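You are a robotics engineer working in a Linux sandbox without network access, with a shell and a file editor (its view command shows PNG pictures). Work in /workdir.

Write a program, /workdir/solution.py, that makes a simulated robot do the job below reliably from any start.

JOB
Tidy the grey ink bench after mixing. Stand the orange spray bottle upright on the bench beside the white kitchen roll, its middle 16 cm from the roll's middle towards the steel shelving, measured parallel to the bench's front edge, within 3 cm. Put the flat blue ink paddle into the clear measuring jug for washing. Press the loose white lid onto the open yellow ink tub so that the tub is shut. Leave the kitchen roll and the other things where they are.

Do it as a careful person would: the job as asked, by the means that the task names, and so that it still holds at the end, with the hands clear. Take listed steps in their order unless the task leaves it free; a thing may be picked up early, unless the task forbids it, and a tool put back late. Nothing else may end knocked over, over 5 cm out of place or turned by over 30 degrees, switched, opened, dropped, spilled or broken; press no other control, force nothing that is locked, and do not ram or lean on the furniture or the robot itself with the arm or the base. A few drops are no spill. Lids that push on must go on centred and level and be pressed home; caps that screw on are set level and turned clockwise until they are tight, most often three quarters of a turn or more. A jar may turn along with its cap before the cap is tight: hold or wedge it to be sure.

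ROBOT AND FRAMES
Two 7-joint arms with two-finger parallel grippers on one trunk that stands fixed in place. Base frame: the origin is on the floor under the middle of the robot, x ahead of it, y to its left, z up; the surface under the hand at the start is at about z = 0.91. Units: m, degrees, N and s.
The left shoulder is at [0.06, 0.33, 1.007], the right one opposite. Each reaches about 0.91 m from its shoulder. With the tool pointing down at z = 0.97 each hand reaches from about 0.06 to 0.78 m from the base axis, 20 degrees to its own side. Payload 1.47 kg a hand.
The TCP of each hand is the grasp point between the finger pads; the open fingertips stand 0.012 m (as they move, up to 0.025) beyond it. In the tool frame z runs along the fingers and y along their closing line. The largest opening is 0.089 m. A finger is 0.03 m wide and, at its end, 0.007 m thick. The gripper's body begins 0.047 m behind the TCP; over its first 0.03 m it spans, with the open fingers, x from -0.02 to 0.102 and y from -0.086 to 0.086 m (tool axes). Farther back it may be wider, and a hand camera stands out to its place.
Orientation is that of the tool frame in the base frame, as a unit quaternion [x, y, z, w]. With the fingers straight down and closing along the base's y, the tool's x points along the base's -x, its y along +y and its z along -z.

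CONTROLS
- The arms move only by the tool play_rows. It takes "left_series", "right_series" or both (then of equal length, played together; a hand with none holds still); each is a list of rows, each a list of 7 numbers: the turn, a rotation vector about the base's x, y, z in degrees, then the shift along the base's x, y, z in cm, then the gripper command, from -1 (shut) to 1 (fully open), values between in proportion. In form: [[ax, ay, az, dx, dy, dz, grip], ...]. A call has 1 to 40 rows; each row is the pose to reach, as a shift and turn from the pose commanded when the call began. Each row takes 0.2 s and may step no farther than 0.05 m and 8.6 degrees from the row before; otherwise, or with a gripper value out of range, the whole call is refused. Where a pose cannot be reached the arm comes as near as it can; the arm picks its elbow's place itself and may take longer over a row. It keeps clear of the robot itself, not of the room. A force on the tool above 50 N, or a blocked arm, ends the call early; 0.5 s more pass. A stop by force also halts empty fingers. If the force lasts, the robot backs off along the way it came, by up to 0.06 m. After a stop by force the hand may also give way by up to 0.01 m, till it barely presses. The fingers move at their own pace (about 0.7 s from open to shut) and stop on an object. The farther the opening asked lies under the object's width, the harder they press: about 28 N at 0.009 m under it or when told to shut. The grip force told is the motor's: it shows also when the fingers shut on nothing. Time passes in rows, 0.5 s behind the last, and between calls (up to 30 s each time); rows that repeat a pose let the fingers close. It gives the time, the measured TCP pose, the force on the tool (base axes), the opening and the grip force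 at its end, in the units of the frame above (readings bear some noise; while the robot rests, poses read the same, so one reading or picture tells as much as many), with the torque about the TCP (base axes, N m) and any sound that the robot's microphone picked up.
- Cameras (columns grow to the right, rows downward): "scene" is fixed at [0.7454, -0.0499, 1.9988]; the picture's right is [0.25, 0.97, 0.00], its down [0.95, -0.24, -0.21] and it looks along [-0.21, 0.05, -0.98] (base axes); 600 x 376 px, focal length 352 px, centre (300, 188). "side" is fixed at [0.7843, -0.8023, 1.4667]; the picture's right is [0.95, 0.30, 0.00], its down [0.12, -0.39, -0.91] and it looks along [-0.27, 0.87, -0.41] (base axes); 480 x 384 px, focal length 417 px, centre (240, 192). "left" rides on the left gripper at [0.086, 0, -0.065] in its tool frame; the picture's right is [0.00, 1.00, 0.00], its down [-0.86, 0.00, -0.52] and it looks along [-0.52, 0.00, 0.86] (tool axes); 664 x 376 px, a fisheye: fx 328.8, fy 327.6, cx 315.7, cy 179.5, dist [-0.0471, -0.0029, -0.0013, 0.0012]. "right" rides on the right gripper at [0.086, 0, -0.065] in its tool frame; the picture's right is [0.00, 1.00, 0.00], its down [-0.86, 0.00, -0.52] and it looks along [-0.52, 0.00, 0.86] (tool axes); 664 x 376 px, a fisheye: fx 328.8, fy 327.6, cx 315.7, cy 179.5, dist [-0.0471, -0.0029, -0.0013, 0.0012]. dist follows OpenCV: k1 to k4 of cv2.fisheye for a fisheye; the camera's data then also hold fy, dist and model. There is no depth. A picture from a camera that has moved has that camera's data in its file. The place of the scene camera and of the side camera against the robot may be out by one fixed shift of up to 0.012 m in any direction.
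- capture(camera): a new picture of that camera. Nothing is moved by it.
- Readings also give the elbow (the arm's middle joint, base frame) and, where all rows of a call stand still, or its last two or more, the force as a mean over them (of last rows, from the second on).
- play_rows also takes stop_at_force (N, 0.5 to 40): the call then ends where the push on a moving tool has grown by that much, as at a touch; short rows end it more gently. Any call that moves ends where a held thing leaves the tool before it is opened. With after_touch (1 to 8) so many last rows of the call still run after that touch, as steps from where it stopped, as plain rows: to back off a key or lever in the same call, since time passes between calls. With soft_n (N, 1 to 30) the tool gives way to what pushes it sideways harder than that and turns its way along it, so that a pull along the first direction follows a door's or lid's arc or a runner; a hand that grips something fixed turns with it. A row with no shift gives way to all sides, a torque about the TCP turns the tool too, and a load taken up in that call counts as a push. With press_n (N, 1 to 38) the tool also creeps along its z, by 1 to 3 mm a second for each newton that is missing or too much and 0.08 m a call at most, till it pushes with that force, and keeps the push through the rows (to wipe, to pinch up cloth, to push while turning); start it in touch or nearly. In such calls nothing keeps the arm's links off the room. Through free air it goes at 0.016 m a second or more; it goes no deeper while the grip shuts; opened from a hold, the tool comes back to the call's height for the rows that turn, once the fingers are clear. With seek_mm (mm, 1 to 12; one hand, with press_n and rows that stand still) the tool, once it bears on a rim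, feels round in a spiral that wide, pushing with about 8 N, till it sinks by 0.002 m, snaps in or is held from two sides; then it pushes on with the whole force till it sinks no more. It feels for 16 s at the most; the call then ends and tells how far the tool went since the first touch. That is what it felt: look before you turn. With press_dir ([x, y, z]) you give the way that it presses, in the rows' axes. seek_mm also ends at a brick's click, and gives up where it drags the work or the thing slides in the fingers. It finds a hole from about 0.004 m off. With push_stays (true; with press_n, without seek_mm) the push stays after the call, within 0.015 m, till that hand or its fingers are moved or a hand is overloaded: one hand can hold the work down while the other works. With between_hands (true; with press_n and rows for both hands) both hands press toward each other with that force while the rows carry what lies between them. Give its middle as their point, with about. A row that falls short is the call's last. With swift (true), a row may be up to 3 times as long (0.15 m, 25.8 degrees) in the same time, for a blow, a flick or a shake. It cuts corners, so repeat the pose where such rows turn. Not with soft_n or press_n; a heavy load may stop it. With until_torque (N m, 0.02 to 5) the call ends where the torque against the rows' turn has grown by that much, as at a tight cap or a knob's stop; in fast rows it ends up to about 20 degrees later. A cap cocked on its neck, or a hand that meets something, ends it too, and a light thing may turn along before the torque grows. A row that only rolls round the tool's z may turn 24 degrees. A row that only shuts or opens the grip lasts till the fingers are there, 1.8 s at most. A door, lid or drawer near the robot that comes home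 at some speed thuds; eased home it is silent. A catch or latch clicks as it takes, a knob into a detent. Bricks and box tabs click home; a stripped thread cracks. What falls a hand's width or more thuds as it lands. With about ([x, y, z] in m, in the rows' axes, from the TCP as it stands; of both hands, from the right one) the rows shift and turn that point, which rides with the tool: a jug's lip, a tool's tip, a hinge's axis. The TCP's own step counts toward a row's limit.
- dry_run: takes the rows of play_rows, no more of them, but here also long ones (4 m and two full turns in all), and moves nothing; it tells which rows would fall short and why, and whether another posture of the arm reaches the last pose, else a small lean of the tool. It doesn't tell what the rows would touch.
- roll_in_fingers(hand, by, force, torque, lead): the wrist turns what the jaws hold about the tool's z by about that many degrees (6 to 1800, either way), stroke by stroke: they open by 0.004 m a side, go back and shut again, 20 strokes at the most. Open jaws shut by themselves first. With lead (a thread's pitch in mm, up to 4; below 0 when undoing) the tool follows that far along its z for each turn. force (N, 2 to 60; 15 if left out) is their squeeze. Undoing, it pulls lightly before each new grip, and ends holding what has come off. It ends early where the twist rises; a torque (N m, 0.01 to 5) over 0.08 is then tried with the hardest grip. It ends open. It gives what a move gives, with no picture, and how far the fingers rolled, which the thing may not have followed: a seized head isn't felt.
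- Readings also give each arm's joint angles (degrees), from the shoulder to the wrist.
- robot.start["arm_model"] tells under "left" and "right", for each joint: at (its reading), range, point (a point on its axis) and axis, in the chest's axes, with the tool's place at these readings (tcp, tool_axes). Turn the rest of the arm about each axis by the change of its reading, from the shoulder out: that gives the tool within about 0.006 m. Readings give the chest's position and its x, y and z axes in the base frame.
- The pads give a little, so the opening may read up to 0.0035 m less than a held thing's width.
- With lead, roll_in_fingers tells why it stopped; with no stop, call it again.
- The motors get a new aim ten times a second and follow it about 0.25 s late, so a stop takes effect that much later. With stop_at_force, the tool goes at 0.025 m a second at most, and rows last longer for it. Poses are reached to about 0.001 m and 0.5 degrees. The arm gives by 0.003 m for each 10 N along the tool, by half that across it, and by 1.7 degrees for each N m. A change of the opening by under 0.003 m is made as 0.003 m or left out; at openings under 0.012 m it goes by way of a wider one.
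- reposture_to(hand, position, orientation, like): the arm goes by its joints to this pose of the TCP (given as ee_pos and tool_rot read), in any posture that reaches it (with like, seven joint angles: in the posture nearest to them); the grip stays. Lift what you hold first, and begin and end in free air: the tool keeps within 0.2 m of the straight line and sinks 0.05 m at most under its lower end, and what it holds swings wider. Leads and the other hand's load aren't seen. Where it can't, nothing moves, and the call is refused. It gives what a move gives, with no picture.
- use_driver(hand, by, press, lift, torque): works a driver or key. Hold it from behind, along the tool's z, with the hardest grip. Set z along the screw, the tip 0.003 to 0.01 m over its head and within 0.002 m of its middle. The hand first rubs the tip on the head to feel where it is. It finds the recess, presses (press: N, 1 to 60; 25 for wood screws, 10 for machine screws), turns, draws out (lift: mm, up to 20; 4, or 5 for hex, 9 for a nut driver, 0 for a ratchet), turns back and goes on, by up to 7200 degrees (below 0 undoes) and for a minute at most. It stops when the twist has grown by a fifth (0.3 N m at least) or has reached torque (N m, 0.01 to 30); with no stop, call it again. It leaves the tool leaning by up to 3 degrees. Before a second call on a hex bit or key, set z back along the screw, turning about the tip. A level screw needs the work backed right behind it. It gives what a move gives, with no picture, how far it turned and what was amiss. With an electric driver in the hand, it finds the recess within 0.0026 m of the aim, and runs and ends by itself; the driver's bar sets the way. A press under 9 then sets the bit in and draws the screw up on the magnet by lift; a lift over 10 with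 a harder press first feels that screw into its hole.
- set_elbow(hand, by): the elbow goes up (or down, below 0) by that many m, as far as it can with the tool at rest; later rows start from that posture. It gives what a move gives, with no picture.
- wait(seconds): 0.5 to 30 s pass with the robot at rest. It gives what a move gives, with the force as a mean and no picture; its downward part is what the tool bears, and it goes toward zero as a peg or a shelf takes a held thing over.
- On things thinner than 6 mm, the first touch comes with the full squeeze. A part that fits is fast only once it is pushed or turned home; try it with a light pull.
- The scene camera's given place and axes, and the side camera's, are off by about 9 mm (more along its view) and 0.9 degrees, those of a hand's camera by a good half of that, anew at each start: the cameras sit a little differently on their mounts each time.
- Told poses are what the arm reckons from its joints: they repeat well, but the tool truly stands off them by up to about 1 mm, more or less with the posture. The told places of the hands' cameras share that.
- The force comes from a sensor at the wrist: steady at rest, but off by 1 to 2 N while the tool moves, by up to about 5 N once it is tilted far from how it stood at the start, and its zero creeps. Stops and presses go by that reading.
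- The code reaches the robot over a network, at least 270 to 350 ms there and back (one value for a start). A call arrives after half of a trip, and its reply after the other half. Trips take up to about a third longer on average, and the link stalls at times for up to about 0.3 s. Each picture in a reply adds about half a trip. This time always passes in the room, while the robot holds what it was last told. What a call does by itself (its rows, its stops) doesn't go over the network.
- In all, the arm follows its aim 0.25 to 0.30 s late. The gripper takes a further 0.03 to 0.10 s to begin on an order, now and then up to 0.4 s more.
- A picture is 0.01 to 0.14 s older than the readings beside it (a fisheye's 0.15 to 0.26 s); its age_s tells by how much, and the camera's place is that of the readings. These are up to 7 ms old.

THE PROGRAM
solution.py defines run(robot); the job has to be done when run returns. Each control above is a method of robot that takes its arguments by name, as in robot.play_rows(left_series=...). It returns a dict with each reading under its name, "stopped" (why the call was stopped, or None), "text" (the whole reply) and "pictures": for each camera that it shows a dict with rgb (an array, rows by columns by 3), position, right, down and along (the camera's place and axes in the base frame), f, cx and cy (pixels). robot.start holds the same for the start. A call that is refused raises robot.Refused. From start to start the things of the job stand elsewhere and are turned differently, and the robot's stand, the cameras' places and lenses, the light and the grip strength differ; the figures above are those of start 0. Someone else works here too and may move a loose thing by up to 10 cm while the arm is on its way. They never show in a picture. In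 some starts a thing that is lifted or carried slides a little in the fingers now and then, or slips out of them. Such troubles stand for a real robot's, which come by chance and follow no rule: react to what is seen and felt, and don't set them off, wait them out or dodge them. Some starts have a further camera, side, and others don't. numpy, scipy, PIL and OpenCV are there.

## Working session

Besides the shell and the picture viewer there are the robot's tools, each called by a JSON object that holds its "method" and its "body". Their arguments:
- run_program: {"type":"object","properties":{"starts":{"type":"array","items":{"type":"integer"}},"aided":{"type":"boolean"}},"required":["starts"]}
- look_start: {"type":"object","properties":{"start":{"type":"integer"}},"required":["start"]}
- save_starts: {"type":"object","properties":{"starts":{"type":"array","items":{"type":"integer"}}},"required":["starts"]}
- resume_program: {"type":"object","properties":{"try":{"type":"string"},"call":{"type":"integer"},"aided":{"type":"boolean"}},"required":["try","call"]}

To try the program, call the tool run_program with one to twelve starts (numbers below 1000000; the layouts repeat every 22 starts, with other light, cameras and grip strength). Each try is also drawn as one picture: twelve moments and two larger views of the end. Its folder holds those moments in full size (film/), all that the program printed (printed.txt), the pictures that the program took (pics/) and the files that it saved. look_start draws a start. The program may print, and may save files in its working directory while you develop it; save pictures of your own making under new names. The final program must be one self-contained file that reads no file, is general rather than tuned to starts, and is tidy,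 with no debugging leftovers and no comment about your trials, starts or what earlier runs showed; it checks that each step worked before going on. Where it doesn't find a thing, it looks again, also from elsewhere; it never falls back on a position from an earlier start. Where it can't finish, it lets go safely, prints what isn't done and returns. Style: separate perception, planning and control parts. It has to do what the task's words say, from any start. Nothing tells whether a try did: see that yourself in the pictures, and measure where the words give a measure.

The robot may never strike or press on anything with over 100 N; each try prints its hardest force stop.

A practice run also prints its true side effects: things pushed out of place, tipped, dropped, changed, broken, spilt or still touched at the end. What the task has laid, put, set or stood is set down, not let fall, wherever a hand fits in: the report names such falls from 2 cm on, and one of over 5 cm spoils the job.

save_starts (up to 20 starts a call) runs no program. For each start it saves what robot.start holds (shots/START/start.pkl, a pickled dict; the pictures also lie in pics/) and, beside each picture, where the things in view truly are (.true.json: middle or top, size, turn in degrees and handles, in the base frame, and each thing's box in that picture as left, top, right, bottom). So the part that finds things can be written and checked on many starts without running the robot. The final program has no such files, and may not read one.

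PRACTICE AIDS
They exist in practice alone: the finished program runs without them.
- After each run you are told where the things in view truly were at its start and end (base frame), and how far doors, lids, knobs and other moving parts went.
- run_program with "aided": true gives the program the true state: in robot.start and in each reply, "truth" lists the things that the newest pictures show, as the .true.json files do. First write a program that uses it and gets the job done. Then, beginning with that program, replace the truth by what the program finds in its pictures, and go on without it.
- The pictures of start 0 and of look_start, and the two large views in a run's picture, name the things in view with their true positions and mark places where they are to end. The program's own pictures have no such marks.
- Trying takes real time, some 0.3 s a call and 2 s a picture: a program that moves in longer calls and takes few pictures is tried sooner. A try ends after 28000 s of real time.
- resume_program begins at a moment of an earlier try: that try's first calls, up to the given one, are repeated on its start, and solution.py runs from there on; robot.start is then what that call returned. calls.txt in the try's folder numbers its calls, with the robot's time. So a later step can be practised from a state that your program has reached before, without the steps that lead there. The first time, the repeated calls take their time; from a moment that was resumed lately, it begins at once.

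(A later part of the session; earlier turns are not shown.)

```bash
cd /workdir; cat src/p1c_eyes.py; ls runs | tail; ls runs/046_start135 | head -30
```

```text
# ----- Keeping the scene up to date -----

SURE = {"bottle": 0.55, "paddle": 0.65, "brush": 0.5,
        "tub": 0.5, "roll": 0.5, "lid": 0.5, "jug": 0.18}


def displacement(name, before, after):
    """How far a thing has moved: its middle if it is round, else the root mean square."""
    if name in RINGS:
        return norm(place_of(after - before))
    corners = SHAPES[name].corners
    return np.sqrt(np.mean(norm(transform(after, corners) - transform(before, corners)) ** 2, -1))


def has_moved(name, before, after):
    return displacement(name, before, after) > (0.015 if name == "brush" else 0.011)


class Review(NamedTuple):
    """The things that have moved, those missing from their places and those out of sight."""
    moved: list
    missing: list
    unseen: list


class Eyes:
    """Takes pictures and writes what they show into the scene."""

    def __init__(self, driver, scene):
        self.driver, self.scene = driver, scene
        self.cameras = tuple(driver.robot.start["pictures"])
        self.fixed = tuple(camera for camera in self.cameras if camera not in HANDS)
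        self.mounts = {}
        self.random = np.random.default_rng(0)

    def view(self, camera, picture):
        centres, radii = zip(*(self.driver.balls(hand) for hand in HANDS))
        return View(camera, picture, (np.vstack(centres), np.concatenate(radii)),
                    self.mounts.get(camera, np.eye(4)), self.scene.things)

    def look(self, *cameras):
        return [self.view(camera, self.driver.picture(camera))
                for camera in cameras or self.cameras]

    def past_load(self, views):
        """The views, as far as the carried thing is not in the way."""
        name = self.scene.carried
        if name not in self.scene.things:
            return views
        return [view.without(SHAPES[name], self.scene.things[name]) for view in views]

    def learn_room(self, views):
        self.mounts = calibrate(views)
        self.scene.front, self.scene.wall, self.scene.end = find_bench(views)

    def search(self, views, name, near=None):
        """Look for a thing all over the bench, or within reach of a place."""
        if name not in RINGS:
            return find_coloured(views, name, self.scene, self.random)
        area = SEARCH_AREA if near is None else around(place_of(near), 0.13)
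        finds = [find_round(views, name, self.scene, area)]
        if name == "lid":
            if "tub" in self.scene.things:
                area = around(place_of(self.scene.things["tub"]), 0.13)
            finds.append(find_round(views, name, self.scene, area, LID_SEAT + 0.003))
        return max(finds, key=lambda find: find[1])

    def find(self, views, names):
        """Search afresh for these things; those not found are struck from the scene."""
        things, views = self.scene.things, self.past_load(views)
        for name in names:
            things.pop(name, None)
        for name in names:
            found, certainty = self.search(views, name)
            if certainty > SURE[name]:
                things[name] = found
        self.scene.infer_tub()

    def check(self, views, name, known):
        if name in RINGS:
            return fit_rings(views, RINGS[name], known)
        return fit_resting(views, name, known, 0.01, 0.1)

    def review(self, views, names):
        """Follow up these things in the views, and tell what has become of them."""
        things, views = self.scene.things, self.past_load(views)
        moved, missing, unseen = [], [], []
        for name in names:
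            if name == "tub" and self.scene.covered():
                continue
            found, certainty = self.check(views, name, things[name])
            if certainty is None:
                unseen.append(name)
                continue
            if certainty < 1.2 * SURE[name]:
                elsewhere, better = self.search(views, name, things[name])
                if better > 1.4 * certainty:
                    found, certainty = elsewhere, better
            if certainty < SURE[name]:
                missing.append(name)
            elif has_moved(name, things[name], found):
                things[name] = found
                moved.append(name)
        self.scene.infer_tub()
        return Review(moved, missing, unseen)

    def measure(self, views, name):
        """Refine where a resting thing is from close views. Tells whether they show it
        at about its place; None if they leave that open."""
        known, views = self.scene.things[name], self.past_load(views)
        if name in RINGS:
            found, certainty = fit_rings(views, RINGS[name], known, reach=0.012)
        else:
            found, certainty = fit_resting(views, name, known, 0.004, 0.03)
        if certainty is None:
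            return None
        if certainty > SURE[name]:
            self.scene.things[name] = found
            self.scene.infer_tub()
        if certainty < 0.6 * SURE[name] or has_moved(name, known, found):
            return False
        return True if certainty > SURE[name] else None

    def grasp_seen(self, views, hand, name, grasp):
        """The tool's pose in the frame of what it holds, as the views show it. Between
        the pads a thing can only slide along them and swing about the closing line."""
        tool, freedom = self.driver.pose(hand), ((0.008, 0.002, 0.008), (0.03, 0.15, 0.03))
        filled = filling(views, name, self.random)

        def fit(guess):
            found, certainty = fit_outline(views, name, guess, freedom, tool)
            seen = inverse(found) @ tool
            if certainty is None or room_in_hand(name, seen, self.driver.opening(hand)) < -0.005:
                return 0.0, 0.0, grasp
            return certainty + 0.5 * filled(found), certainty, seen

        merit, certainty, seen = fit(tool @ inverse(grasp))
        guesses = tool @ pose(axes=about(Y, np.array([-24, -12, 12, 24]) * DEG)) @ inverse(grasp)
        if certainty < 1.2 * SURE[name]:
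            downward = -tool[2, :3]
            slips = pose(self.random.normal(0.015 * downward, 0.02, (3000, 3)) * (1, 0, 1),
                         about(Y, self.random.normal(0, 25 * DEG, 3000)))
            slipped = tool @ slips @ inverse(grasp)
            guesses = np.concatenate([guesses, slipped[np.argsort(-filled(slipped))[:6]]])
        other = max(map(fit, guesses), key=lambda result: result[0])
        if other[0] > merit + 0.1:
            _, certainty, seen = other
        return seen if certainty > SURE[name] else grasp
046_start132
046_start133
046_start134
046_start135
046_start136
046_start137
046_start138
046_start139
046_start140
046_start141
calls.txt
film
film.png
pics
printed.txt
solution.py
```

```bash
cd /workdir; head -c 1500 runs/046_start135/calls.txt; echo; cat runs/046_start135/printed.txt | head -40; cat dev/tail.py; cat dev/build.sh; cat dev/resume.sh; cat dev/resume_tail.py; cat dev/t26.py
```

```text
1 8.1 s play_rows
2 16.6 s play_rows
3 17.0 s capture
4 17.5 s capture
5 23.0 s play_rows
6 28.4 s play_rows
7 28.8 s capture
8 29.2 s capture
9 34.8 s play_rows
10 40.2 s play_rows
11 40.5 s capture
12 41.0 s capture
13 46.6 s play_rows
14 52.0 s play_rows
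15 52.3 s capture
16 52.8 s capture
17 58.4 s play_rows
18 63.8 s play_rows
19 64.1 s capture
20 64.6 s capture
21 101.5 s play_rows
22 101.8 s capture
23 102.3 s capture
24 102.9 s capture
25 103.4 s capture
26 106.5 s play_rows
27 106.8 s capture
28 109.3 s play_rows
29 109.6 s capture
30 111.7 s play_rows
31 113.6 s play_rows
32 113.9 s capture
33 114.4 s capture
34 114.9 s capture
35 120.4 s play_rows
36 120.7 s capture
37 121.2 s capture
38 121.7 s capture
39 125.7 s play_rows
40 127.0 s wait
41 128.3 s play_rows
42 132.1 s play_rows
43 137.6 s play_rows
44 138.1 s capture
45 138.6 s capture
46 139.1 s capture
47 139.6 s capture
48 141.8 s capture
49 142.2 s capture
50 148.1 s play_rows
51 148.4 s capture
52 154.1 s play_rows
53 154.5 s capture
54 160.2 s play_rows
55 160.6 s capture
56 161.1 s capture
57 161.6 s capture
58 162.1 s capture
59 173.1 s play_rows
60 180.7 s play_rows
61 181.0 s capture
62 181.5 s capture
63 182.0 s capture
64 182.5 s capture
65 186.2 s play_rows
66 186.5 s capture
67 189.1 s play_rows
68 189.4 s capture
69 190.8 s play_rows
70 192.0 s play_rows
71 193.3 s play_rows
72 194.6 s play_rows
73 198.2 s play_rows
74 203.8 s play_rows
75 204.1 s capture
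76 204.6 s capture
77 210.5 s play_rows
78
Setback: the bottle has slipped out of the fingers.
Not done: stand the bottle beside the roll


# ---- dev only ----
import time, pickle, traceback
np.set_printoptions(precision=4, suppress=True, linewidth=200)
_N={'small spray bottle':'bottle','blue ink paddle':'paddle','measuring jug':'jug','yellow ink tub':'tub','yellow ink tub lid':'lid','kitchen roll':'roll','scrubbing brush':'brush'}
_T={}; _L=open('log.txt','w'); _V=[]; _S={'n':0,'d':None,'depth':0}
def _log(*a):
    print('%3d %6.1f'%(_S['n'],_S['d'].reply['time_s'] if _S['d'] else 0),' '*_S['depth'],*a,file=_L,flush=True)
class _Spy:
    def __init__(s,r): s._r=r; s.start=r.start; s.Refused=r.Refused; s._note(r.start)
    def _note(s,rep):
        for t in rep.get('truth',[]) or []:
            if t['name'] in _N:
                n=_N[t['name']]; c=np.array(t['centre'])
                if n=='jug': a=t['yaw']*DEG; c=c-0.015*np.array([np.cos(a),np.sin(a),0])
                _T[n]=(c,t['yaw'],t['tilt'],_S['n'])
    def __getattr__(s,k):
        f=getattr(s._r,k)
        def g(**kw):
            rep=f(**kw); _S['n']+=1; s._note(rep)
            ex={q:str(v)[:150] for q,v in rep.items() if q=='heard' or 'reach' in q or (q=='stopped' and v)}
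            if ex: _log('   !',k,ex)
            return rep
        return g
def _err(n,W):
    if n not in _T: return ''
    c=transform(W,SHAPES[n].middle[None])[0]
    if n=='jug': c=place_of(W)+0.072*Z
    return 'err%s(age%d)'%(np.round((c-_T[n][0])*1e3,1).tolist(),_S['n']-_T[n][3])
def _pd(p): return '(%.3f %.3f %.3f) yaw%.0f el%.0f'%(*place_of(p),np.arctan2(p[1,0],p[0,0])/DEG,np.arcsin(np.clip(p[2,0],-1,1))/DEG)
def _gd(g): return '(%.3f %.3f %.3f) tilt%.1f cam%+d'%(*place_of(g),np.arcsin(g[0,2])/DEG,np.sign(g[0,0]))
def _wrap(cls,name,after=None,before=None):
    f=getattr(cls,name)
    def g(self,*a,**k):
        if before: _log(name,before(self,*a)); _S['depth']+=1
        t=time.process_time()
        try: r=f(self,*a,**k)
        except Setback as e:
            if before or after: _log(name,'SETBACK',e)
            raise
        finally:
            if before: _S['depth']-=1
        if after:
            o=after(self,r,*a)
            if o: _log(name,'->',o,'[%.1fs]'%(time.process_time()-t))
        return r
    setattr(cls,name,g)
_view=Eyes.view
def _v(self,camera,picture):
    v=_view(self,camera,picture); v.n=_S['n']
    _V.append(dict(n=_S['n'],camera=camera,picture={k:x for k,x in picture.items() if k!='rgb'},reply={k:x for k,x in self.driver.reply.items() if k not in('pictures','truth','arm_model','text')},truth=dict(_T),things=dict(self.scene.things)))
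    return v
Eyes.view=_v
_q=lambda d,h:np.round(d.joints(h)/DEG).astype(int).tolist()
_cert=[]
for _f in('fit_rings','fit_outline'):
    def _mk(f):
        def g(*a,**k):
            r=f(*a,**k); _cert.append(None if r[1] is None else round(float(r[1]),2)); return r
        return g
    globals()[_f]=_mk(globals()[_f])
_chk=Eyes.check; _C={}
def _c(self,views,name,known):
    r=_chk(self,views,name,known); _C[name[:3]]=None if r[1] is None else round(float(r[1]),2); return r
Eyes.check=_c
def _rev(s,r,v,n):
    o='%s %s'%(r,dict(_C)); _C.clear(); return o.replace("'",'')
_wrap(Eyes,'find',lambda s,r,v,names:' '.join('%s %s'%(n,_err(n,s.scene.things[n]) if n in s.scene.things else 'MISSING') for n in names))
_wrap(Eyes,'review',_rev)
_wrap(Eyes,'measure',lambda s,r,v,n:'%s %s %s %s %s'%(n,r,_cert[-1],_pd(s.scene.things[n]),_err(n,s.scene.things[n])))
_wrap(Eyes,'grasp_seen',lambda s,r,v,h,n,g:'%s %s was %s cert %s %s w%.4f'%(n,_gd(r),_gd(g),_cert[-1],_err(n,s.driver.pose(h)@inverse(r)),s.driver.opening(h))+' true tilt %s'%(_T.get(n,[0]*3)[2],))
_wrap(Transfers,'plan',lambda s,r,n:'%s c%.1f %s'%(r.hand,r.cost,_gd(r.grasp)))
_wrap(Lidding,'clamp',lambda s,r:_pd(r.lid)+' '+_pd(r.tub))
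_wrap(Driver,'grip',lambda s,r,h,o:'%s %.4f'%(h,s.opening(h)) if o==0 else None)
_wrap(Driver,'touch',lambda s,r,h,e,*a:'%s dz %.1f F%s %s'%(r,(s.pose(h)-e)[2,3]*1e3,s.force(h),_q(s,h)))
_wrap(Driver,'press',lambda s,r,h,*a:'%s %s F%s'%(r,place_of(s.pose(h)),s.force(h)))
_wrap(Driver,'carry',lambda s,r,*a:None if _S.get('seat') else '%s r%.4f sq%.1f dz%.1f Fz %.1f %.1f'%(_pd(s.clamped()[0]),s.clamped()[1],s.squeeze(),(s.pose('left')-s.pose('right'))[2,3]*1e3,s.force('left')[2],s.force('right')[2]))
_wrap(Worker,'relocate',before=lambda s,n:n)
_wrap(Worker,'tour',before=lambda s:'')
_wrap(Carrier,'pick',before=lambda s,n:n)
_wrap(Carrier,'place',before=lambda s,*a:'LOOSE' if s.is_loose() else '')
_wrap(Carrier,'lower',before=lambda s,g:_pd(g))
for _m in('slide','press','bring','deliver'): _wrap(Closer,_m,before=lambda s,*a:'')
_seat=Closer.hook
def _s2(self,tub,way):
    _S['seat']=1; n=_S['n']
    try: r=_seat(self,tub,way)
    finally: _S['seat']=0
    _log('hook',r,way,'calls',_S['n']-n,'borne %.1f'%(self.driver.borne()-self.hanging),_pd(self.things['lid'])); return r
Closer.hook=_s2
_mv=Driver.move
def _m2(self,paths,*a,**k):
    pred={h:self.arms[h].follow(self.joints(h),p.reshape(1,-1,4,4))[0][0,-1] for h,p in paths.items() if p.ndim==3 and len(p)>10}
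    try: _mv(self,paths,*a,**k)
    finally:
        for h,q in pred.items():
            dq=np.abs(q-self.joints(h)).max()/DEG
            if dq>8: _log('   joints off by %.0f'%dq,h,_q(self,h),np.round(q/DEG).astype(int).tolist())
Driver.move=_m2
def _att(action,*a):
    try: action(*a)
    except Setback as e: print('Setback: %s.'%e)
    except Exception: print('BUG',traceback.format_exc()); _log('BUG',traceback.format_exc())
Job.attempt=staticmethod(_att)
def run(robot):
    job=Job(_Spy(robot)); _S['d']=job.worker.driver
    try: job.run()
    except Exception: traceback.print_exc(); _log(traceback.format_exc())
    finally:
        sc=job.worker.scene
        pickle.dump(dict(views=_V,mounts=job.worker.eyes.mounts,room=(sc.front,sc.wall,sc.end),start={k:v for k,v in robot.start.items() if k!='pictures'}),open('dev.pkl','wb'))
        _log('END',{n:_pd(p) for n,p in sc.things.items() if n in('bottle','paddle','lid','roll')},'cpu %.0f'%time.process_time())
#!/bin/sh
cd /workdir; cat src/p*.py > solution.py; [ "$1" = final ] || cat dev/tail.py >> solution.py; python -m py_compile solution.py && wc -l solution.py
#!/bin/sh
# resume.sh RUN CALL HOLD GRIPCALL STEPS
cd /workdir; sh dev/build.sh; echo "_RUN,_CALL,_HOLD,_GRIP,_STEPS='$1',$2,$3,$4,'$5'" >> solution.py; cat dev/resume_tail.py >> solution.py

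def run(robot):
    D=pickle.load(open('/workdir/runs/%s/dev.pkl'%_RUN,'rb'))
    now=dict(robot.start); spy=_Spy(robot); _S['n']=_CALL
    spy.start=dict(D['start'],pictures={v['camera']:None for v in D['views']})
    job=Job(spy); w=job.worker; d=_S['d']=w.driver; sc=w.scene
    v=[v for v in D['views'] if v['n']<=_CALL][-1]
    w.eyes.mounts=D['mounts']; sc.front,sc.wall,sc.end=D['room']; sc.things.update(v['things'])
    if _HOLD:
        name,hand=_HOLD; d.reply=v['reply']; c=job.carrier
        g=inverse(sc.things[name])@d.pose(hand); c.hold=Hold(name,hand,g); c.first_grasp=g
        c.origin=[u for u in D['views'] if u['n']<=_GRIP][-1]['things'][name]; c.opening=APPROACH_OPENING[name]
        w.busy=(hand,); sc.carried=name; d.asked[hand]=0.0
    d.reply=now; _log('resumed',now.get('stopped'),[d.opening(h) for h in HANDS])
    w.survey=lambda:None
    for k in list(job.steps):
        if k not in _STEPS: del job.steps[k]
    try: job.run()
    except Exception: traceback.print_exc(); _log(traceback.format_exc())
    finally:
        pickle.dump(dict(views=_V,mounts=w.eyes.mounts,room=D['room'],start=D['start']),open('dev.pkl','wb'))
        _log('END',{n:_pd(p) for n,p in sc.things.items() if n in('bottle','paddle','lid','roll')})
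from runlib import *
r=Run('035_start69'); v=r.load(24); print({k:place_of(p).round(3) for k,p in r.sc.things.items()})
B=pickle.load(open('b135.pkl','rb'))
for W in B[1:]:
    r.sc.things['bottle']=W; T=Transfers(r.pl); name='bottle'
    G=grasps_of(name); z=np.abs(G.poses[:,2,1])>0.9; print(len(G.poses),'across Z',z.sum(), 'from trigger side',(z&(G.poses[:,1,2]<0)).sum())
    here=lifts_of(name,r.sc); print(here.costs.round(1))
    dest=T.destinations(name); print([len(d.poses) for d in dest])
    for h in HANDS:
        c=T.visits(h,name,G,here).min(1); ok=c<BLOCKED; print(h,ok.sum(),(ok&z).sum())
        for g,cc in zip(G.poses[ok],c[ok]):
            print('   ',place_of(g).round(3),g[:3,2].round(2),g[:3,0].round(2),round(cc,1),[round(T.cheapest_visits(h,name,options(g),d)[0],1) for d in dest])
    print(len(T.picks(name,dest)))
```

```bash
cd /workdir; cat runs/046_start139/printed.txt | head -40; grep -rl "capture" runs/*/printed.txt | head; grep -rn "capture" dev/*.py | head
```

```text
Setback: the bottle has slipped out of the fingers.
Setback: the roll is not where it was.
Setback: the bottle has shifted in the fingers.
Setback: there is nowhere to put the bottle as it is held.
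Setback: there is nowhere to put the bottle as it is held.
Setback: there is nowhere to put the bottle as it is held.
Setback: there is nowhere to put the bottle as it is held.
Setback: there is nowhere to put the bottle as it is held.
Setback: there is nowhere to put the bottle as it is held.
Setback: there is nowhere to put the bottle as it is held.
Setback: there is nowhere to put the bottle as it is held.
Setback: there is nowhere to put the bottle as it is held.
Setback: there is nowhere to put the bottle as it is held.
Setback: there is nowhere to put the bottle as it is held.
Setback: the bottle has slipped out of the fingers.
Setback: the roll is not where it was.
Setback: the paddle is no longer before the fingers.
Setback: the paddle has slipped out of the fingers.
Setback: the bottle has slipped out of the fingers.
The bench is tidy.
dev/base0.py:41:        r=s.r.capture(camera=cam)
dev/e9.py:10:        r=robot.capture(camera=c); note(r['truth']); log.append((tag,c,r['pictures'][c],{k:v for k,v in d.reply.items() if k not in('pictures','truth','arm_model')}))
dev/final_v1.py:1817:        return self.robot.capture(camera=camera)["pictures"][camera]
dev/upic.py:7:    ns=[int(l.split()[0]) for l in open(f+'/calls.txt') if 'capture' in l]
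dev/x1.py:7:        r=robot.capture(camera='left'); T={t['name']:t for t in r['truth']}
dev/x2.py:7:        r=robot.capture(camera='left'); T={t['name']:t for t in r['truth']}
dev/x3.py:7:        r=robot.capture(camera='left'); T={t['name']:t for t in r['truth']}
```

```bash
cd /workdir; sed -n 30,55p dev/base0.py; cat dev/x1.py | head -20; cat dev/runlib.py; ls runs/046_start135/pics | head -8; cat runs/046_start135/pics/$(ls runs/046_start135/pics | grep json | tail -1) | head -c 900
```

```text
        return s.last
    def repost(s,h,p,R,like=None):
        kw={} if like is None else {'like':list(map(float,like))}
        try:
            s.last=s.r.reposture_to(hand=h,position=list(map(float,p)),orientation=list(map(float,Rot.from_matrix(R).as_quat())),**kw)
        except s.r.Refused as e:
            print('refused',e); return None
        p1,R1=s.pose(h)
        print('repost',h,np.round(p,3),'err',np.round((p1-p)*1000,1),s.last['stopped'],s.last[h+'_joint angles'],s.last['time_s'])
        return s.last
    def snap(s,cam,tag=''):
        r=s.r.capture(camera=cam)
        s.log.append((tag,cam,r['pictures'][cam],{k:v for k,v in s.last.items() if k not in('pictures',)}))
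        return r
    def save(s,name='log.pkl'):
        pickle.dump(s.log,open(name,'wb'))
def both(b,PL,RL,PR,RR,step=0.04,n=None,**kw):
    n=n or max(len(b.rows('left',PL,RL,step=step)),len(b.rows('right',PR,RR,step=step)))
    r=b.last=b.r.play_rows(left_series=b.rows('left',PL,RL,n=n),right_series=b.rows('right',PR,RR,n=n),**kw)
    show(r); return r
def show(r):
    print('  t',r['time_s'],'L',r['left_ee_pos'],r['left_force'],'R',r['right_ee_pos'],r['right_force'],r['stopped'],{k:v for k,v in r.items() if not k.startswith(('left_','right_','chest','left j','right j')) and k not in('text','truth','pictures','stopped','time_s')})
def tr(b,name,cam='side'):
    r=b.snap(cam)
    for t in r['truth']:
        if t['name']==name: print('   TRUE',name,t['centre'],t['yaw'],t['tilt'],t['foot_top_z']); return t

def run(robot):
    np.set_printoptions(precision=4, suppress=True, linewidth=200)
    d=Driver(robot); d.asked={h:CLAMP_OPENING for h in HANDS}
    sc=Scene(); eyes=Eyes(d,sc); eyes.mounts={k:np.array(v) for k,v in MOUNTS.items()}
    def truth():
        r=robot.capture(camera='left'); T={t['name']:t for t in r['truth']}
        return T['yellow ink tub lid'],T['yellow ink tub']
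    def show(tag):
        l,t=truth(); c=d.clamped()[0]
        print(tag,'z%.1f'%((c[2,3]-BENCH-TUB_HEIGHT)*1e3),'lid-clamp',((np.array(l['centre'])-place_of(c))*1e3).round(1),'tilt',l['tilt'],'lid-tub',((np.array(l['centre'])-t['centre'])*1e3).round(),'tub',t['centre'][:2],t['tilt'],'sq%.1f'%d.squeeze(),'Fz %.1f %.1f'%(d.force('left')[2],d.force('right')[2]))
        return np.array(l['centre']),np.array(t['centre'])
    d.reply=robot.wait(seconds=0.5)
    d.span=d.clamped()[1]-0.0025
    l,t=show('start'); A=axes_of(d.clamped()[0])
    sc.carried='lid'
    for h in (0.05,0.08,0.11):
        d.carry(at_height(pose(t,A),TUB_HEIGHT+h),0.3); sc.things['lid']=d.clamped()[0]
        v=eyes.past_load(eyes.look(*HANDS)); W,c=fit_rings(v,RINGS['tub'],on_bench(t[0]+.003,t[1]-.002),0.012)
        print('look',h,c,(place_of(W)-t)[:2]*1e3)
from data import *
class Run:
    def __init__(s,name):
        s.f='/workdir/runs/'+name; s.D=pickle.load(open(s.f+'/dev.pkl','rb')); s.V=s.D['views']
        files=[p for p in sorted(glob.glob(s.f+'/pics/*.png'),key=lambda p:int(os.path.basename(p).split('_')[0])) if not os.path.basename(p).startswith('000')]
        k=0
        for v in s.V:
            if v['n']==0: v['file']=s.f+'/pics/000_%s.png'%v['camera']
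            else: v['file']=files[k]; k+=1; assert v['camera'] in v['file']
        r=R(); r.start=dict(s.D['start'],pictures={v['camera']:None for v in s.V}); s.d=Driver(r); s.sc=Scene(); s.sc.front,s.sc.wall,s.sc.end=s.D['room']
    def at(s,*ns): return [v for v in s.V if v['n'] in ns]
    def view(s,v):
        s.d.reply=v['reply']; p=dict(v['picture'],rgb=cv2.imread(v['file'])[...,::-1])
        w=View(v['camera'],p,allballs(s.d),s.D['mounts'].get(v['camera'],np.eye(4)),v['things']); w.rec=v; w.n=v['n']; return w
    def views(s,*ns): return [s.view(v) for v in s.at(*ns)]
    def load(s,n):
        v=[v for v in s.V if v['n']<=n][-1]; s.d.reply=v['reply']; s.sc.things=dict(v['things'])
        s.pl=Planner(s.d,s.sc); s.eyes=Eyes(s.d,s.sc); s.eyes.mounts=s.D['mounts']; return v
def draw(v,name,W,col=(0,255,0),im=None):
    im=v.rgb.copy() if im is None else im
    if name in RINGS: pts=np.vstack([circle(60)*r+h*Z for r,h in RINGS[name]])
    else: pts=rim_points(v,SHAPES[name],W)
    if len(pts):
        for p in v.project(transform(W,pts)): cv2.circle(im,(int(round(p[0])),int(round(p[1]))),1,col,-1)
    return im
if __name__=='__main__':
    ims=[]
    for a in sys.argv[2:]:
        r,ns=a.split(':'); r=Run(r)
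        for v in r.at(*map(int,ns.split(','))):
            im=cv2.imread(v['file'])[...,::-1].copy(); cv2.putText(im,'%d %s'%(v['n'],v['camera']),(5,15),0,0.5,(255,255,0),1); ims.append(im)
    sheet(ims,int(sys.argv[1]))
000_left.json
000_left.png
000_right.json
000_right.png
000_scene.json
000_scene.png
000_side.json
000_side.png
{"position": [0.8357, 0.2717, 1.0595], "right": [-0.1413, -0.9886, -0.0518], "down": [-0.9896, 0.1396, 0.0355], "along": [-0.0279, 0.0563, -0.998], "f": 328.8, "cx": 315.7, "cy": 179.5, "fy": 327.6, "dist": [-0.0471, -0.0029, -0.0013, 0.0012], "model": "fisheye", "age_s": 0.208}
```

```bash
cd /workdir; cat src/p2a_paths.py
```

```text
# =============================================================================
# Planning: paths, grasps and places, rated on a model of the whole robot
# =============================================================================

BLOCKED = 1000.0
TRAITS = 15
STRAIGHT = -9.0 * np.eye(TRAITS)[9]    # the traits of a path without any arch
WRIST = 0.247    # how far the wrist lies behind the TCP
EASY_POSTURE = np.array([0, -46, 0, 115, 0, 69, 0]) * DEG


def reaching(position, tilt, yaw=0.0):
    """Tool pose with the fingers raised forward from straight down, camera on top."""
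    return pose(position, about(Z, yaw) @ about(Y, -tilt) @ axes_from(-Z, X))


def ready_pose(hand):
    return reaching((0.40, 0.33 * SIDE[hand], 1.31), 42 * DEG)


def aside_pose(hand):
    return reaching((0.30, 0.45 * SIDE[hand], 1.36), 50 * DEG, -20 * DEG * SIDE[hand])


def blend(start, end, share, long_way=False):
    """Orientations (n, k, 3, 3) between two: the tool's axis swings over by the
    shortest way while the tool twists about it, the short or the long way round."""
    normal = np.cross(start[..., 2], end[..., 2])
    angle = np.arctan2(norm(normal), (start[..., 2] * end[..., 2]).sum(-1))
    swing = unit(normal) * angle[..., None]
    rest = (rotation(swing) @ start).swapaxes(-1, -2) @ end
    twist = np.arctan2(rest[..., 1, 0], rest[..., 0, 0])
    twist = twist - 2 * np.pi * np.sign(twist) * long_way
    swung = rotation(swing[..., None, :] * share[..., None]) @ start[..., None, :, :]
    return swung @ about(Z, twist[..., None] * share)


def line(start, end, steps=4, long_way=False):
    """Straight paths (..., steps, 4, 4) that begin one step after the start."""
    share = np.arange(1, steps + 1) / steps
    first, last = place_of(start)[..., None, :], place_of(end)[..., None, :]
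    return pose(first + (last - first) * share[:, None],
                blend(axes_of(start), axes_of(end), share, long_way))


def curves(start, ends, traits, steps=22):
    """An arched path from the start to each of the ends. Its shape follows from a row of
    TRAITS numbers, which are meant to be drawn from a normal distribution."""
    bulges, bow, shares = np.split(traits, (6, 9), 1)
    spread, early, late, begin, finish, way_round = ndtr(shares).T[..., None]
    time = np.arange(1, steps + 1) / steps
    share = (time + (1 - np.cos(np.pi * time)) / 2)[:, None] / 2
    first, last = place_of(start), place_of(ends)
    inner = [first + (last - first) * along + spread * (0.12 * Z + 0.11 * bulge) for along, bulge
             in ((0.4 * early, bulges[:, :3]), (0.2 + 0.75 * late, bulges[:, 3:]))]
    weights = (1 - share) ** (3, 2, 1, 0) * share ** (0, 1, 2, 3) * (1, 3, 3, 1)
    places = weights @ np.stack([np.broadcast_to(first, last.shape), *inner, last], 1)
    begin, finish = 0.35 * spread * begin, 0.35 * spread * finish
    turned = np.clip((share.T - begin) / (1 - begin - finish), 0, 1)
    axes = blend(axes_of(start), axes_of(ends), turned, way_round[:, 0] < 0.3)
    return pose(places, rotation((0.3 * spread * bow)[:, None] * np.sin(np.pi * share)) @ axes)


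class Leg(NamedTuple):
    """A stretch of motion, as alternative tool paths (n, k, 4, 4)."""
    paths: np.ndarray
    opening: float
    skip: tuple = ()          # things that are no obstacle to it
    load: np.ndarray = None   # balls round what is carried, in the tool frame
    low: bool = False         # the fingers are meant to come down to the bench
    alone: bool = False       # the other arm will not stand where it is now


class Stance(NamedTuple):
    """How an arm stands."""
    tool: np.ndarray
    joints: np.ndarray
    opening: float


class Route(NamedTuple):
    """A path, which of the ends it leads to, its cost and the joints when all is done."""
    path: np.ndarray
    index: int
    cost: float
    joints: np.ndarray


class Planner:
    """Finds motions for one arm at a time, given the scene and the robot's state."""

    def __init__(self, state, scene):
        self.state, self.scene, self.arms = state, scene, state.arms
        self.random = np.random.default_rng(0)

    def body(self, hand, joints, leg):
        """Centres (n, k, m, 3) and radii of the balls round the arm and its load."""
        centres, radii = self.arms[hand].balls(joints.reshape(-1, 7), leg.opening)
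        centres = centres.reshape(joints.shape[:2] + (-1, 3))
        if leg.load is not None:
            centres = np.concatenate([centres, transform(leg.paths, leg.load[:, :3])], 2)
            radii = np.r_[radii, leg.load[:, 3]]
        return centres, radii

    def gaps(self, centres, radii, leg, other_arm):
        """The room (n, k) round a body at each step of its paths."""
        first_link = len(hand_balls(0))
        gaps = self.scene.distance(centres, leg.skip)
        above = centres[..., 2] - BENCH
        above[..., first_link:first_link + 2] = 1.0
        if leg.low:
            fingers = above[..., :FINGER_BALLS]
            fingers[fingers > radii[:FINGER_BALLS] - 0.001] = 1.0
        gaps = np.minimum(np.minimum(gaps, above), norm(centres[..., :2]) - 0.06) - radii
        gaps = gaps.min(-1)
        if other_arm is not None:
            other, sizes = other_arm
            for i in range(FINGER_BALLS - 4, len(sizes)):
                apart = norm(centres - other[..., i, None, :]) - radii - sizes[i]
                gaps = np.minimum(gaps, apart.min(-1) - 0.005)
        return gaps

    def margin(self, hand, joints):
        """How far joint paths keep from the limits and from a stretched or folded elbow."""
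        low, high = self.arms[hand].limits
        margin = np.minimum(joints - low, high - joints)
        margin[..., 3] = np.minimum(joints[..., 3] - 15 * DEG, 162 * DEG - joints[..., 3])
        return np.maximum(margin.min((1, 2)), 0)

    def strain(self, hand, start, joints, misses):
        """Cost of joint paths: their length, and nearness to limits and singularities."""
        margin = self.margin(hand, joints)
        start = np.broadcast_to(start, joints[:, 0].shape)[:, None]
        steps = np.diff(joints, axis=1, prepend=start)
        straight_wrist = np.exp(-(joints[..., 5] / (12 * DEG)) ** 2).mean(1)
        twisted = (joints[:, -1, [2, 4]] ** 2).sum(1)
        cost = (0.08 * norm(steps).sum(1) + 0.3 * (steps ** 2).sum(2).max(1) + 0.1 * twisted
                + straight_wrist + np.exp(-margin / (8 * DEG)))
        return cost + BLOCKED * ((misses.max(1) > 0.002) | (margin < 3 * DEG))

    def rate(self, hand, start, leg, least=0.0):
        """End postures and costs of a leg's paths; less room than least blocks one."""
        joints, misses = self.arms[hand].follow(start, leg.paths)
        cost = self.strain(hand, start, joints, misses)
        able = cost < BLOCKED
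        if able.any():
            leg = leg._replace(paths=leg.paths[able])
            centres, radii = self.body(hand, joints[able], leg)
            other = None if leg.alone else self.state.balls(OTHER[hand])
            gaps = self.gaps(centres, radii, leg, other)
            tight = np.exp(-np.maximum(gaps, 0) / 0.012)
            cost[able] += 1.5 * (tight.max(1) + tight.mean(1)) + 8 * tight.max(1) ** 4
            cost[able] += BLOCKED * (gaps.min(1) < least)
            if leg.load is not None:
                cost[able] += self.hazard(centres[:, :, -len(leg.load):], leg)
        return joints[:, -1], cost

    def hazard(self, load, leg):
        """Cost of carrying things high, over other things, over the ink or off the bench,
        and of sweeping them closely past anything."""
        height = load[..., 2].min(2) - BENCH
        outside = np.maximum(0.05 - self.scene.inset(load.mean(2)), 0)
        below = load * (1, 1, 0) + (BENCH + 0.03) * Z
        room = (self.scene.distance(below, leg.skip) - leg.load[:, 3]).min(2)
        cost = 8 * height + 100 * height ** 2 + 40 * outside + 10 * expit((0.005 - room) / 0.008)
        if "tub" in self.scene.things:
            from_ink = norm((load - place_of(self.scene.things["tub"]))[..., :2]).min(2)
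            cost += 40 * np.maximum(TUB_RADIUS + 0.03 - from_ink, 0)
        lasting = np.maximum(norm(np.gradient(place_of(leg.paths), axis=1)) / 0.02, 1)
        passing = (self.scene.distance(load, leg.skip) - leg.load[:, 3]
                   - 0.3 * norm(np.gradient(load, axis=1))).min(2)
        return (cost * lasting + 60 * expit(-passing / 0.007)).mean(1)

    def plausible(self, hand, tools, opening, skip=()):
        """Which tool poses are roughly in reach and leave the gripper itself free."""
        balls = hand_balls(opening)
        wrists = place_of(backed(tools, WRIST))
        able = (norm(wrists - self.arms[hand].shoulder) < 0.73) & (wrists[:, 2] > BENCH + 0.04)
        leg = Leg(tools[able, None], opening, skip, low=True)
        able[able] = self.gaps(transform(leg.paths, balls[:, :3]), balls[:, 3], leg, None)[:, 0] > 0
        return able

    def postures(self, hand, tools):
        """The joints with which the arm would come to tool poses, after swinging towards
        them. The tool twists the long way round where the wrist would run out of turn."""
        arm = self.arms[hand]
        x, y, _ = (place_of(backed(tools, WRIST)) - arm.shoulder).T
        swung = EASY_POSTURE + np.outer(np.arctan2(y, x), np.eye(7)[0])
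        starts = pose(*(part[:, 7] for part in arm.frames(swung)))
        joints = arm.follow(swung, line(starts, tools, 7))[0][:, -1]
        wound = np.abs(joints[:, 6]) > arm.limits[1, 6] - 5 * DEG
        if wound.any():
            paths = line(starts[wound], tools[wound], 9, long_way=True)
            joints[wound] = arm.follow(swung[wound], paths)[0][:, -1]
        return joints

    def stance(self, hand):
        return Stance(self.state.pose(hand), self.state.joints(hand), self.state.opening(hand))

    def room_at(self, hand, stance, leg):
        leg = leg._replace(paths=stance.tool[None, None])
        centres, radii = self.body(hand, stance.joints[None, None], leg)
        return self.gaps(centres, radii, leg, self.state.balls(OTHER[hand])).min()

    def route(self, hand, ends, skip=(), load=None, then=(), costs=0.0, tries=160,
              stance=None, homing=0.0, polish=0, direct=False):
        """The best path through free air to one of the ends, from a stance or from where
        the arm is. The legs in then, which hold one path for each end, must be possible
        after it. Homing is how much it matters that the arm ends in an easy posture, and
        polish how many times the best paths are varied in search of better ones. If direct,
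        any straight path is better than a curved one."""
        ends, stance = ends.reshape(-1, 4, 4), stance or self.stance(hand)
        leg = Leg(None, stance.opening, skip, load)
        least = min(self.room_at(hand, stance, leg) - 0.002, 0.003)

        def best_of(chosen, traits):
            paths = curves(stance.tool, ends[chosen], traits)
            joints, cost = self.rate(hand, stance.joints, leg._replace(paths=paths), least)
            cost += np.broadcast_to(costs, len(ends))[chosen] + homing * norm(joints - EASY_POSTURE)
            for later in then:
                later = later._replace(paths=later.paths.reshape(len(ends), -1, 4, 4)[chosen])
                joints, more = self.rate(hand, joints, later)
                cost += more
            order = np.argsort(cost)[:8]
            route = Route(*(part[order[0]] for part in (paths, chosen, cost, joints)))
            return route, chosen[order], traits[order]

        if direct:
            route = best_of(np.arange(len(ends)), np.tile(STRAIGHT, (len(ends), 1)))[0]
            if route.cost < BLOCKED:
                return route
        for count in (tries, 3 * tries) if len(ends) else ():
            route, chosen, traits = best_of(np.arange(count) % len(ends),
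                                            self.random.normal(size=(count, TRAITS)))
            if route.cost < BLOCKED:
                for _ in range(polish):
                    sizes = np.linspace(0, 0.8, 16)[:, None, None]
                    traits = traits + sizes * self.random.normal(size=(16, *traits.shape))
                    route, chosen, traits = best_of(np.tile(chosen, 16), np.vstack(traits))
                return route
        raise Setback(f"there is no free way for the {hand} hand")

    def way_out(self, hand, count=400):
        """A short path to a higher and easier stance, for an arm that is hemmed in."""
        tool = self.state.pose(hand)
        places = self.random.normal(place_of(tool) + 0.15 * Z - 0.1 * X, 0.06, (count, 3))
        turns = rotation(self.random.normal(0, 0.3, (count, 3)))
        return self.route(hand, pose(places, turns @ axes_of(tool)), tries=count, homing=1.0)

    def viewpoint(self, hand, target, distance, slant):
        """A path to where the hand's camera has a free look at a target, from about
        that distance; slant is how far from straight above it may well look."""
        count = 120
        lean = self.random.normal(0, slant, (count, 3)) * (1, 1, 0)
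        eyes = target + unit(Z + lean) * distance * self.random.uniform(0.9, 1.5, (count, 1))
        rightward = about(Z, self.random.uniform(-4, 1, count)) @ X
        cameras = pose(eyes, axes_from(target - eyes, rightward))
        tools = cameras @ pose(axes=about(X, -0.12)) @ inverse(CAMERA_IN_TOOL)
        centres, radii = self.state.balls(OTHER[hand])
        sight = np.linspace(eyes, target, 12)[:-2]
        hidden = (norm(sight[..., None, :] - centres) - radii).min((0, 2)) < 0.03
        hidden |= self.scene.distance(sight[:-2]).min(0) < 0.0
        costs = 0.5 * norm(lean) / slant + 2 * norm(eyes - target) / distance + 5 * hidden
        return self.route(hand, tools, costs=costs, tries=3 * count)
```

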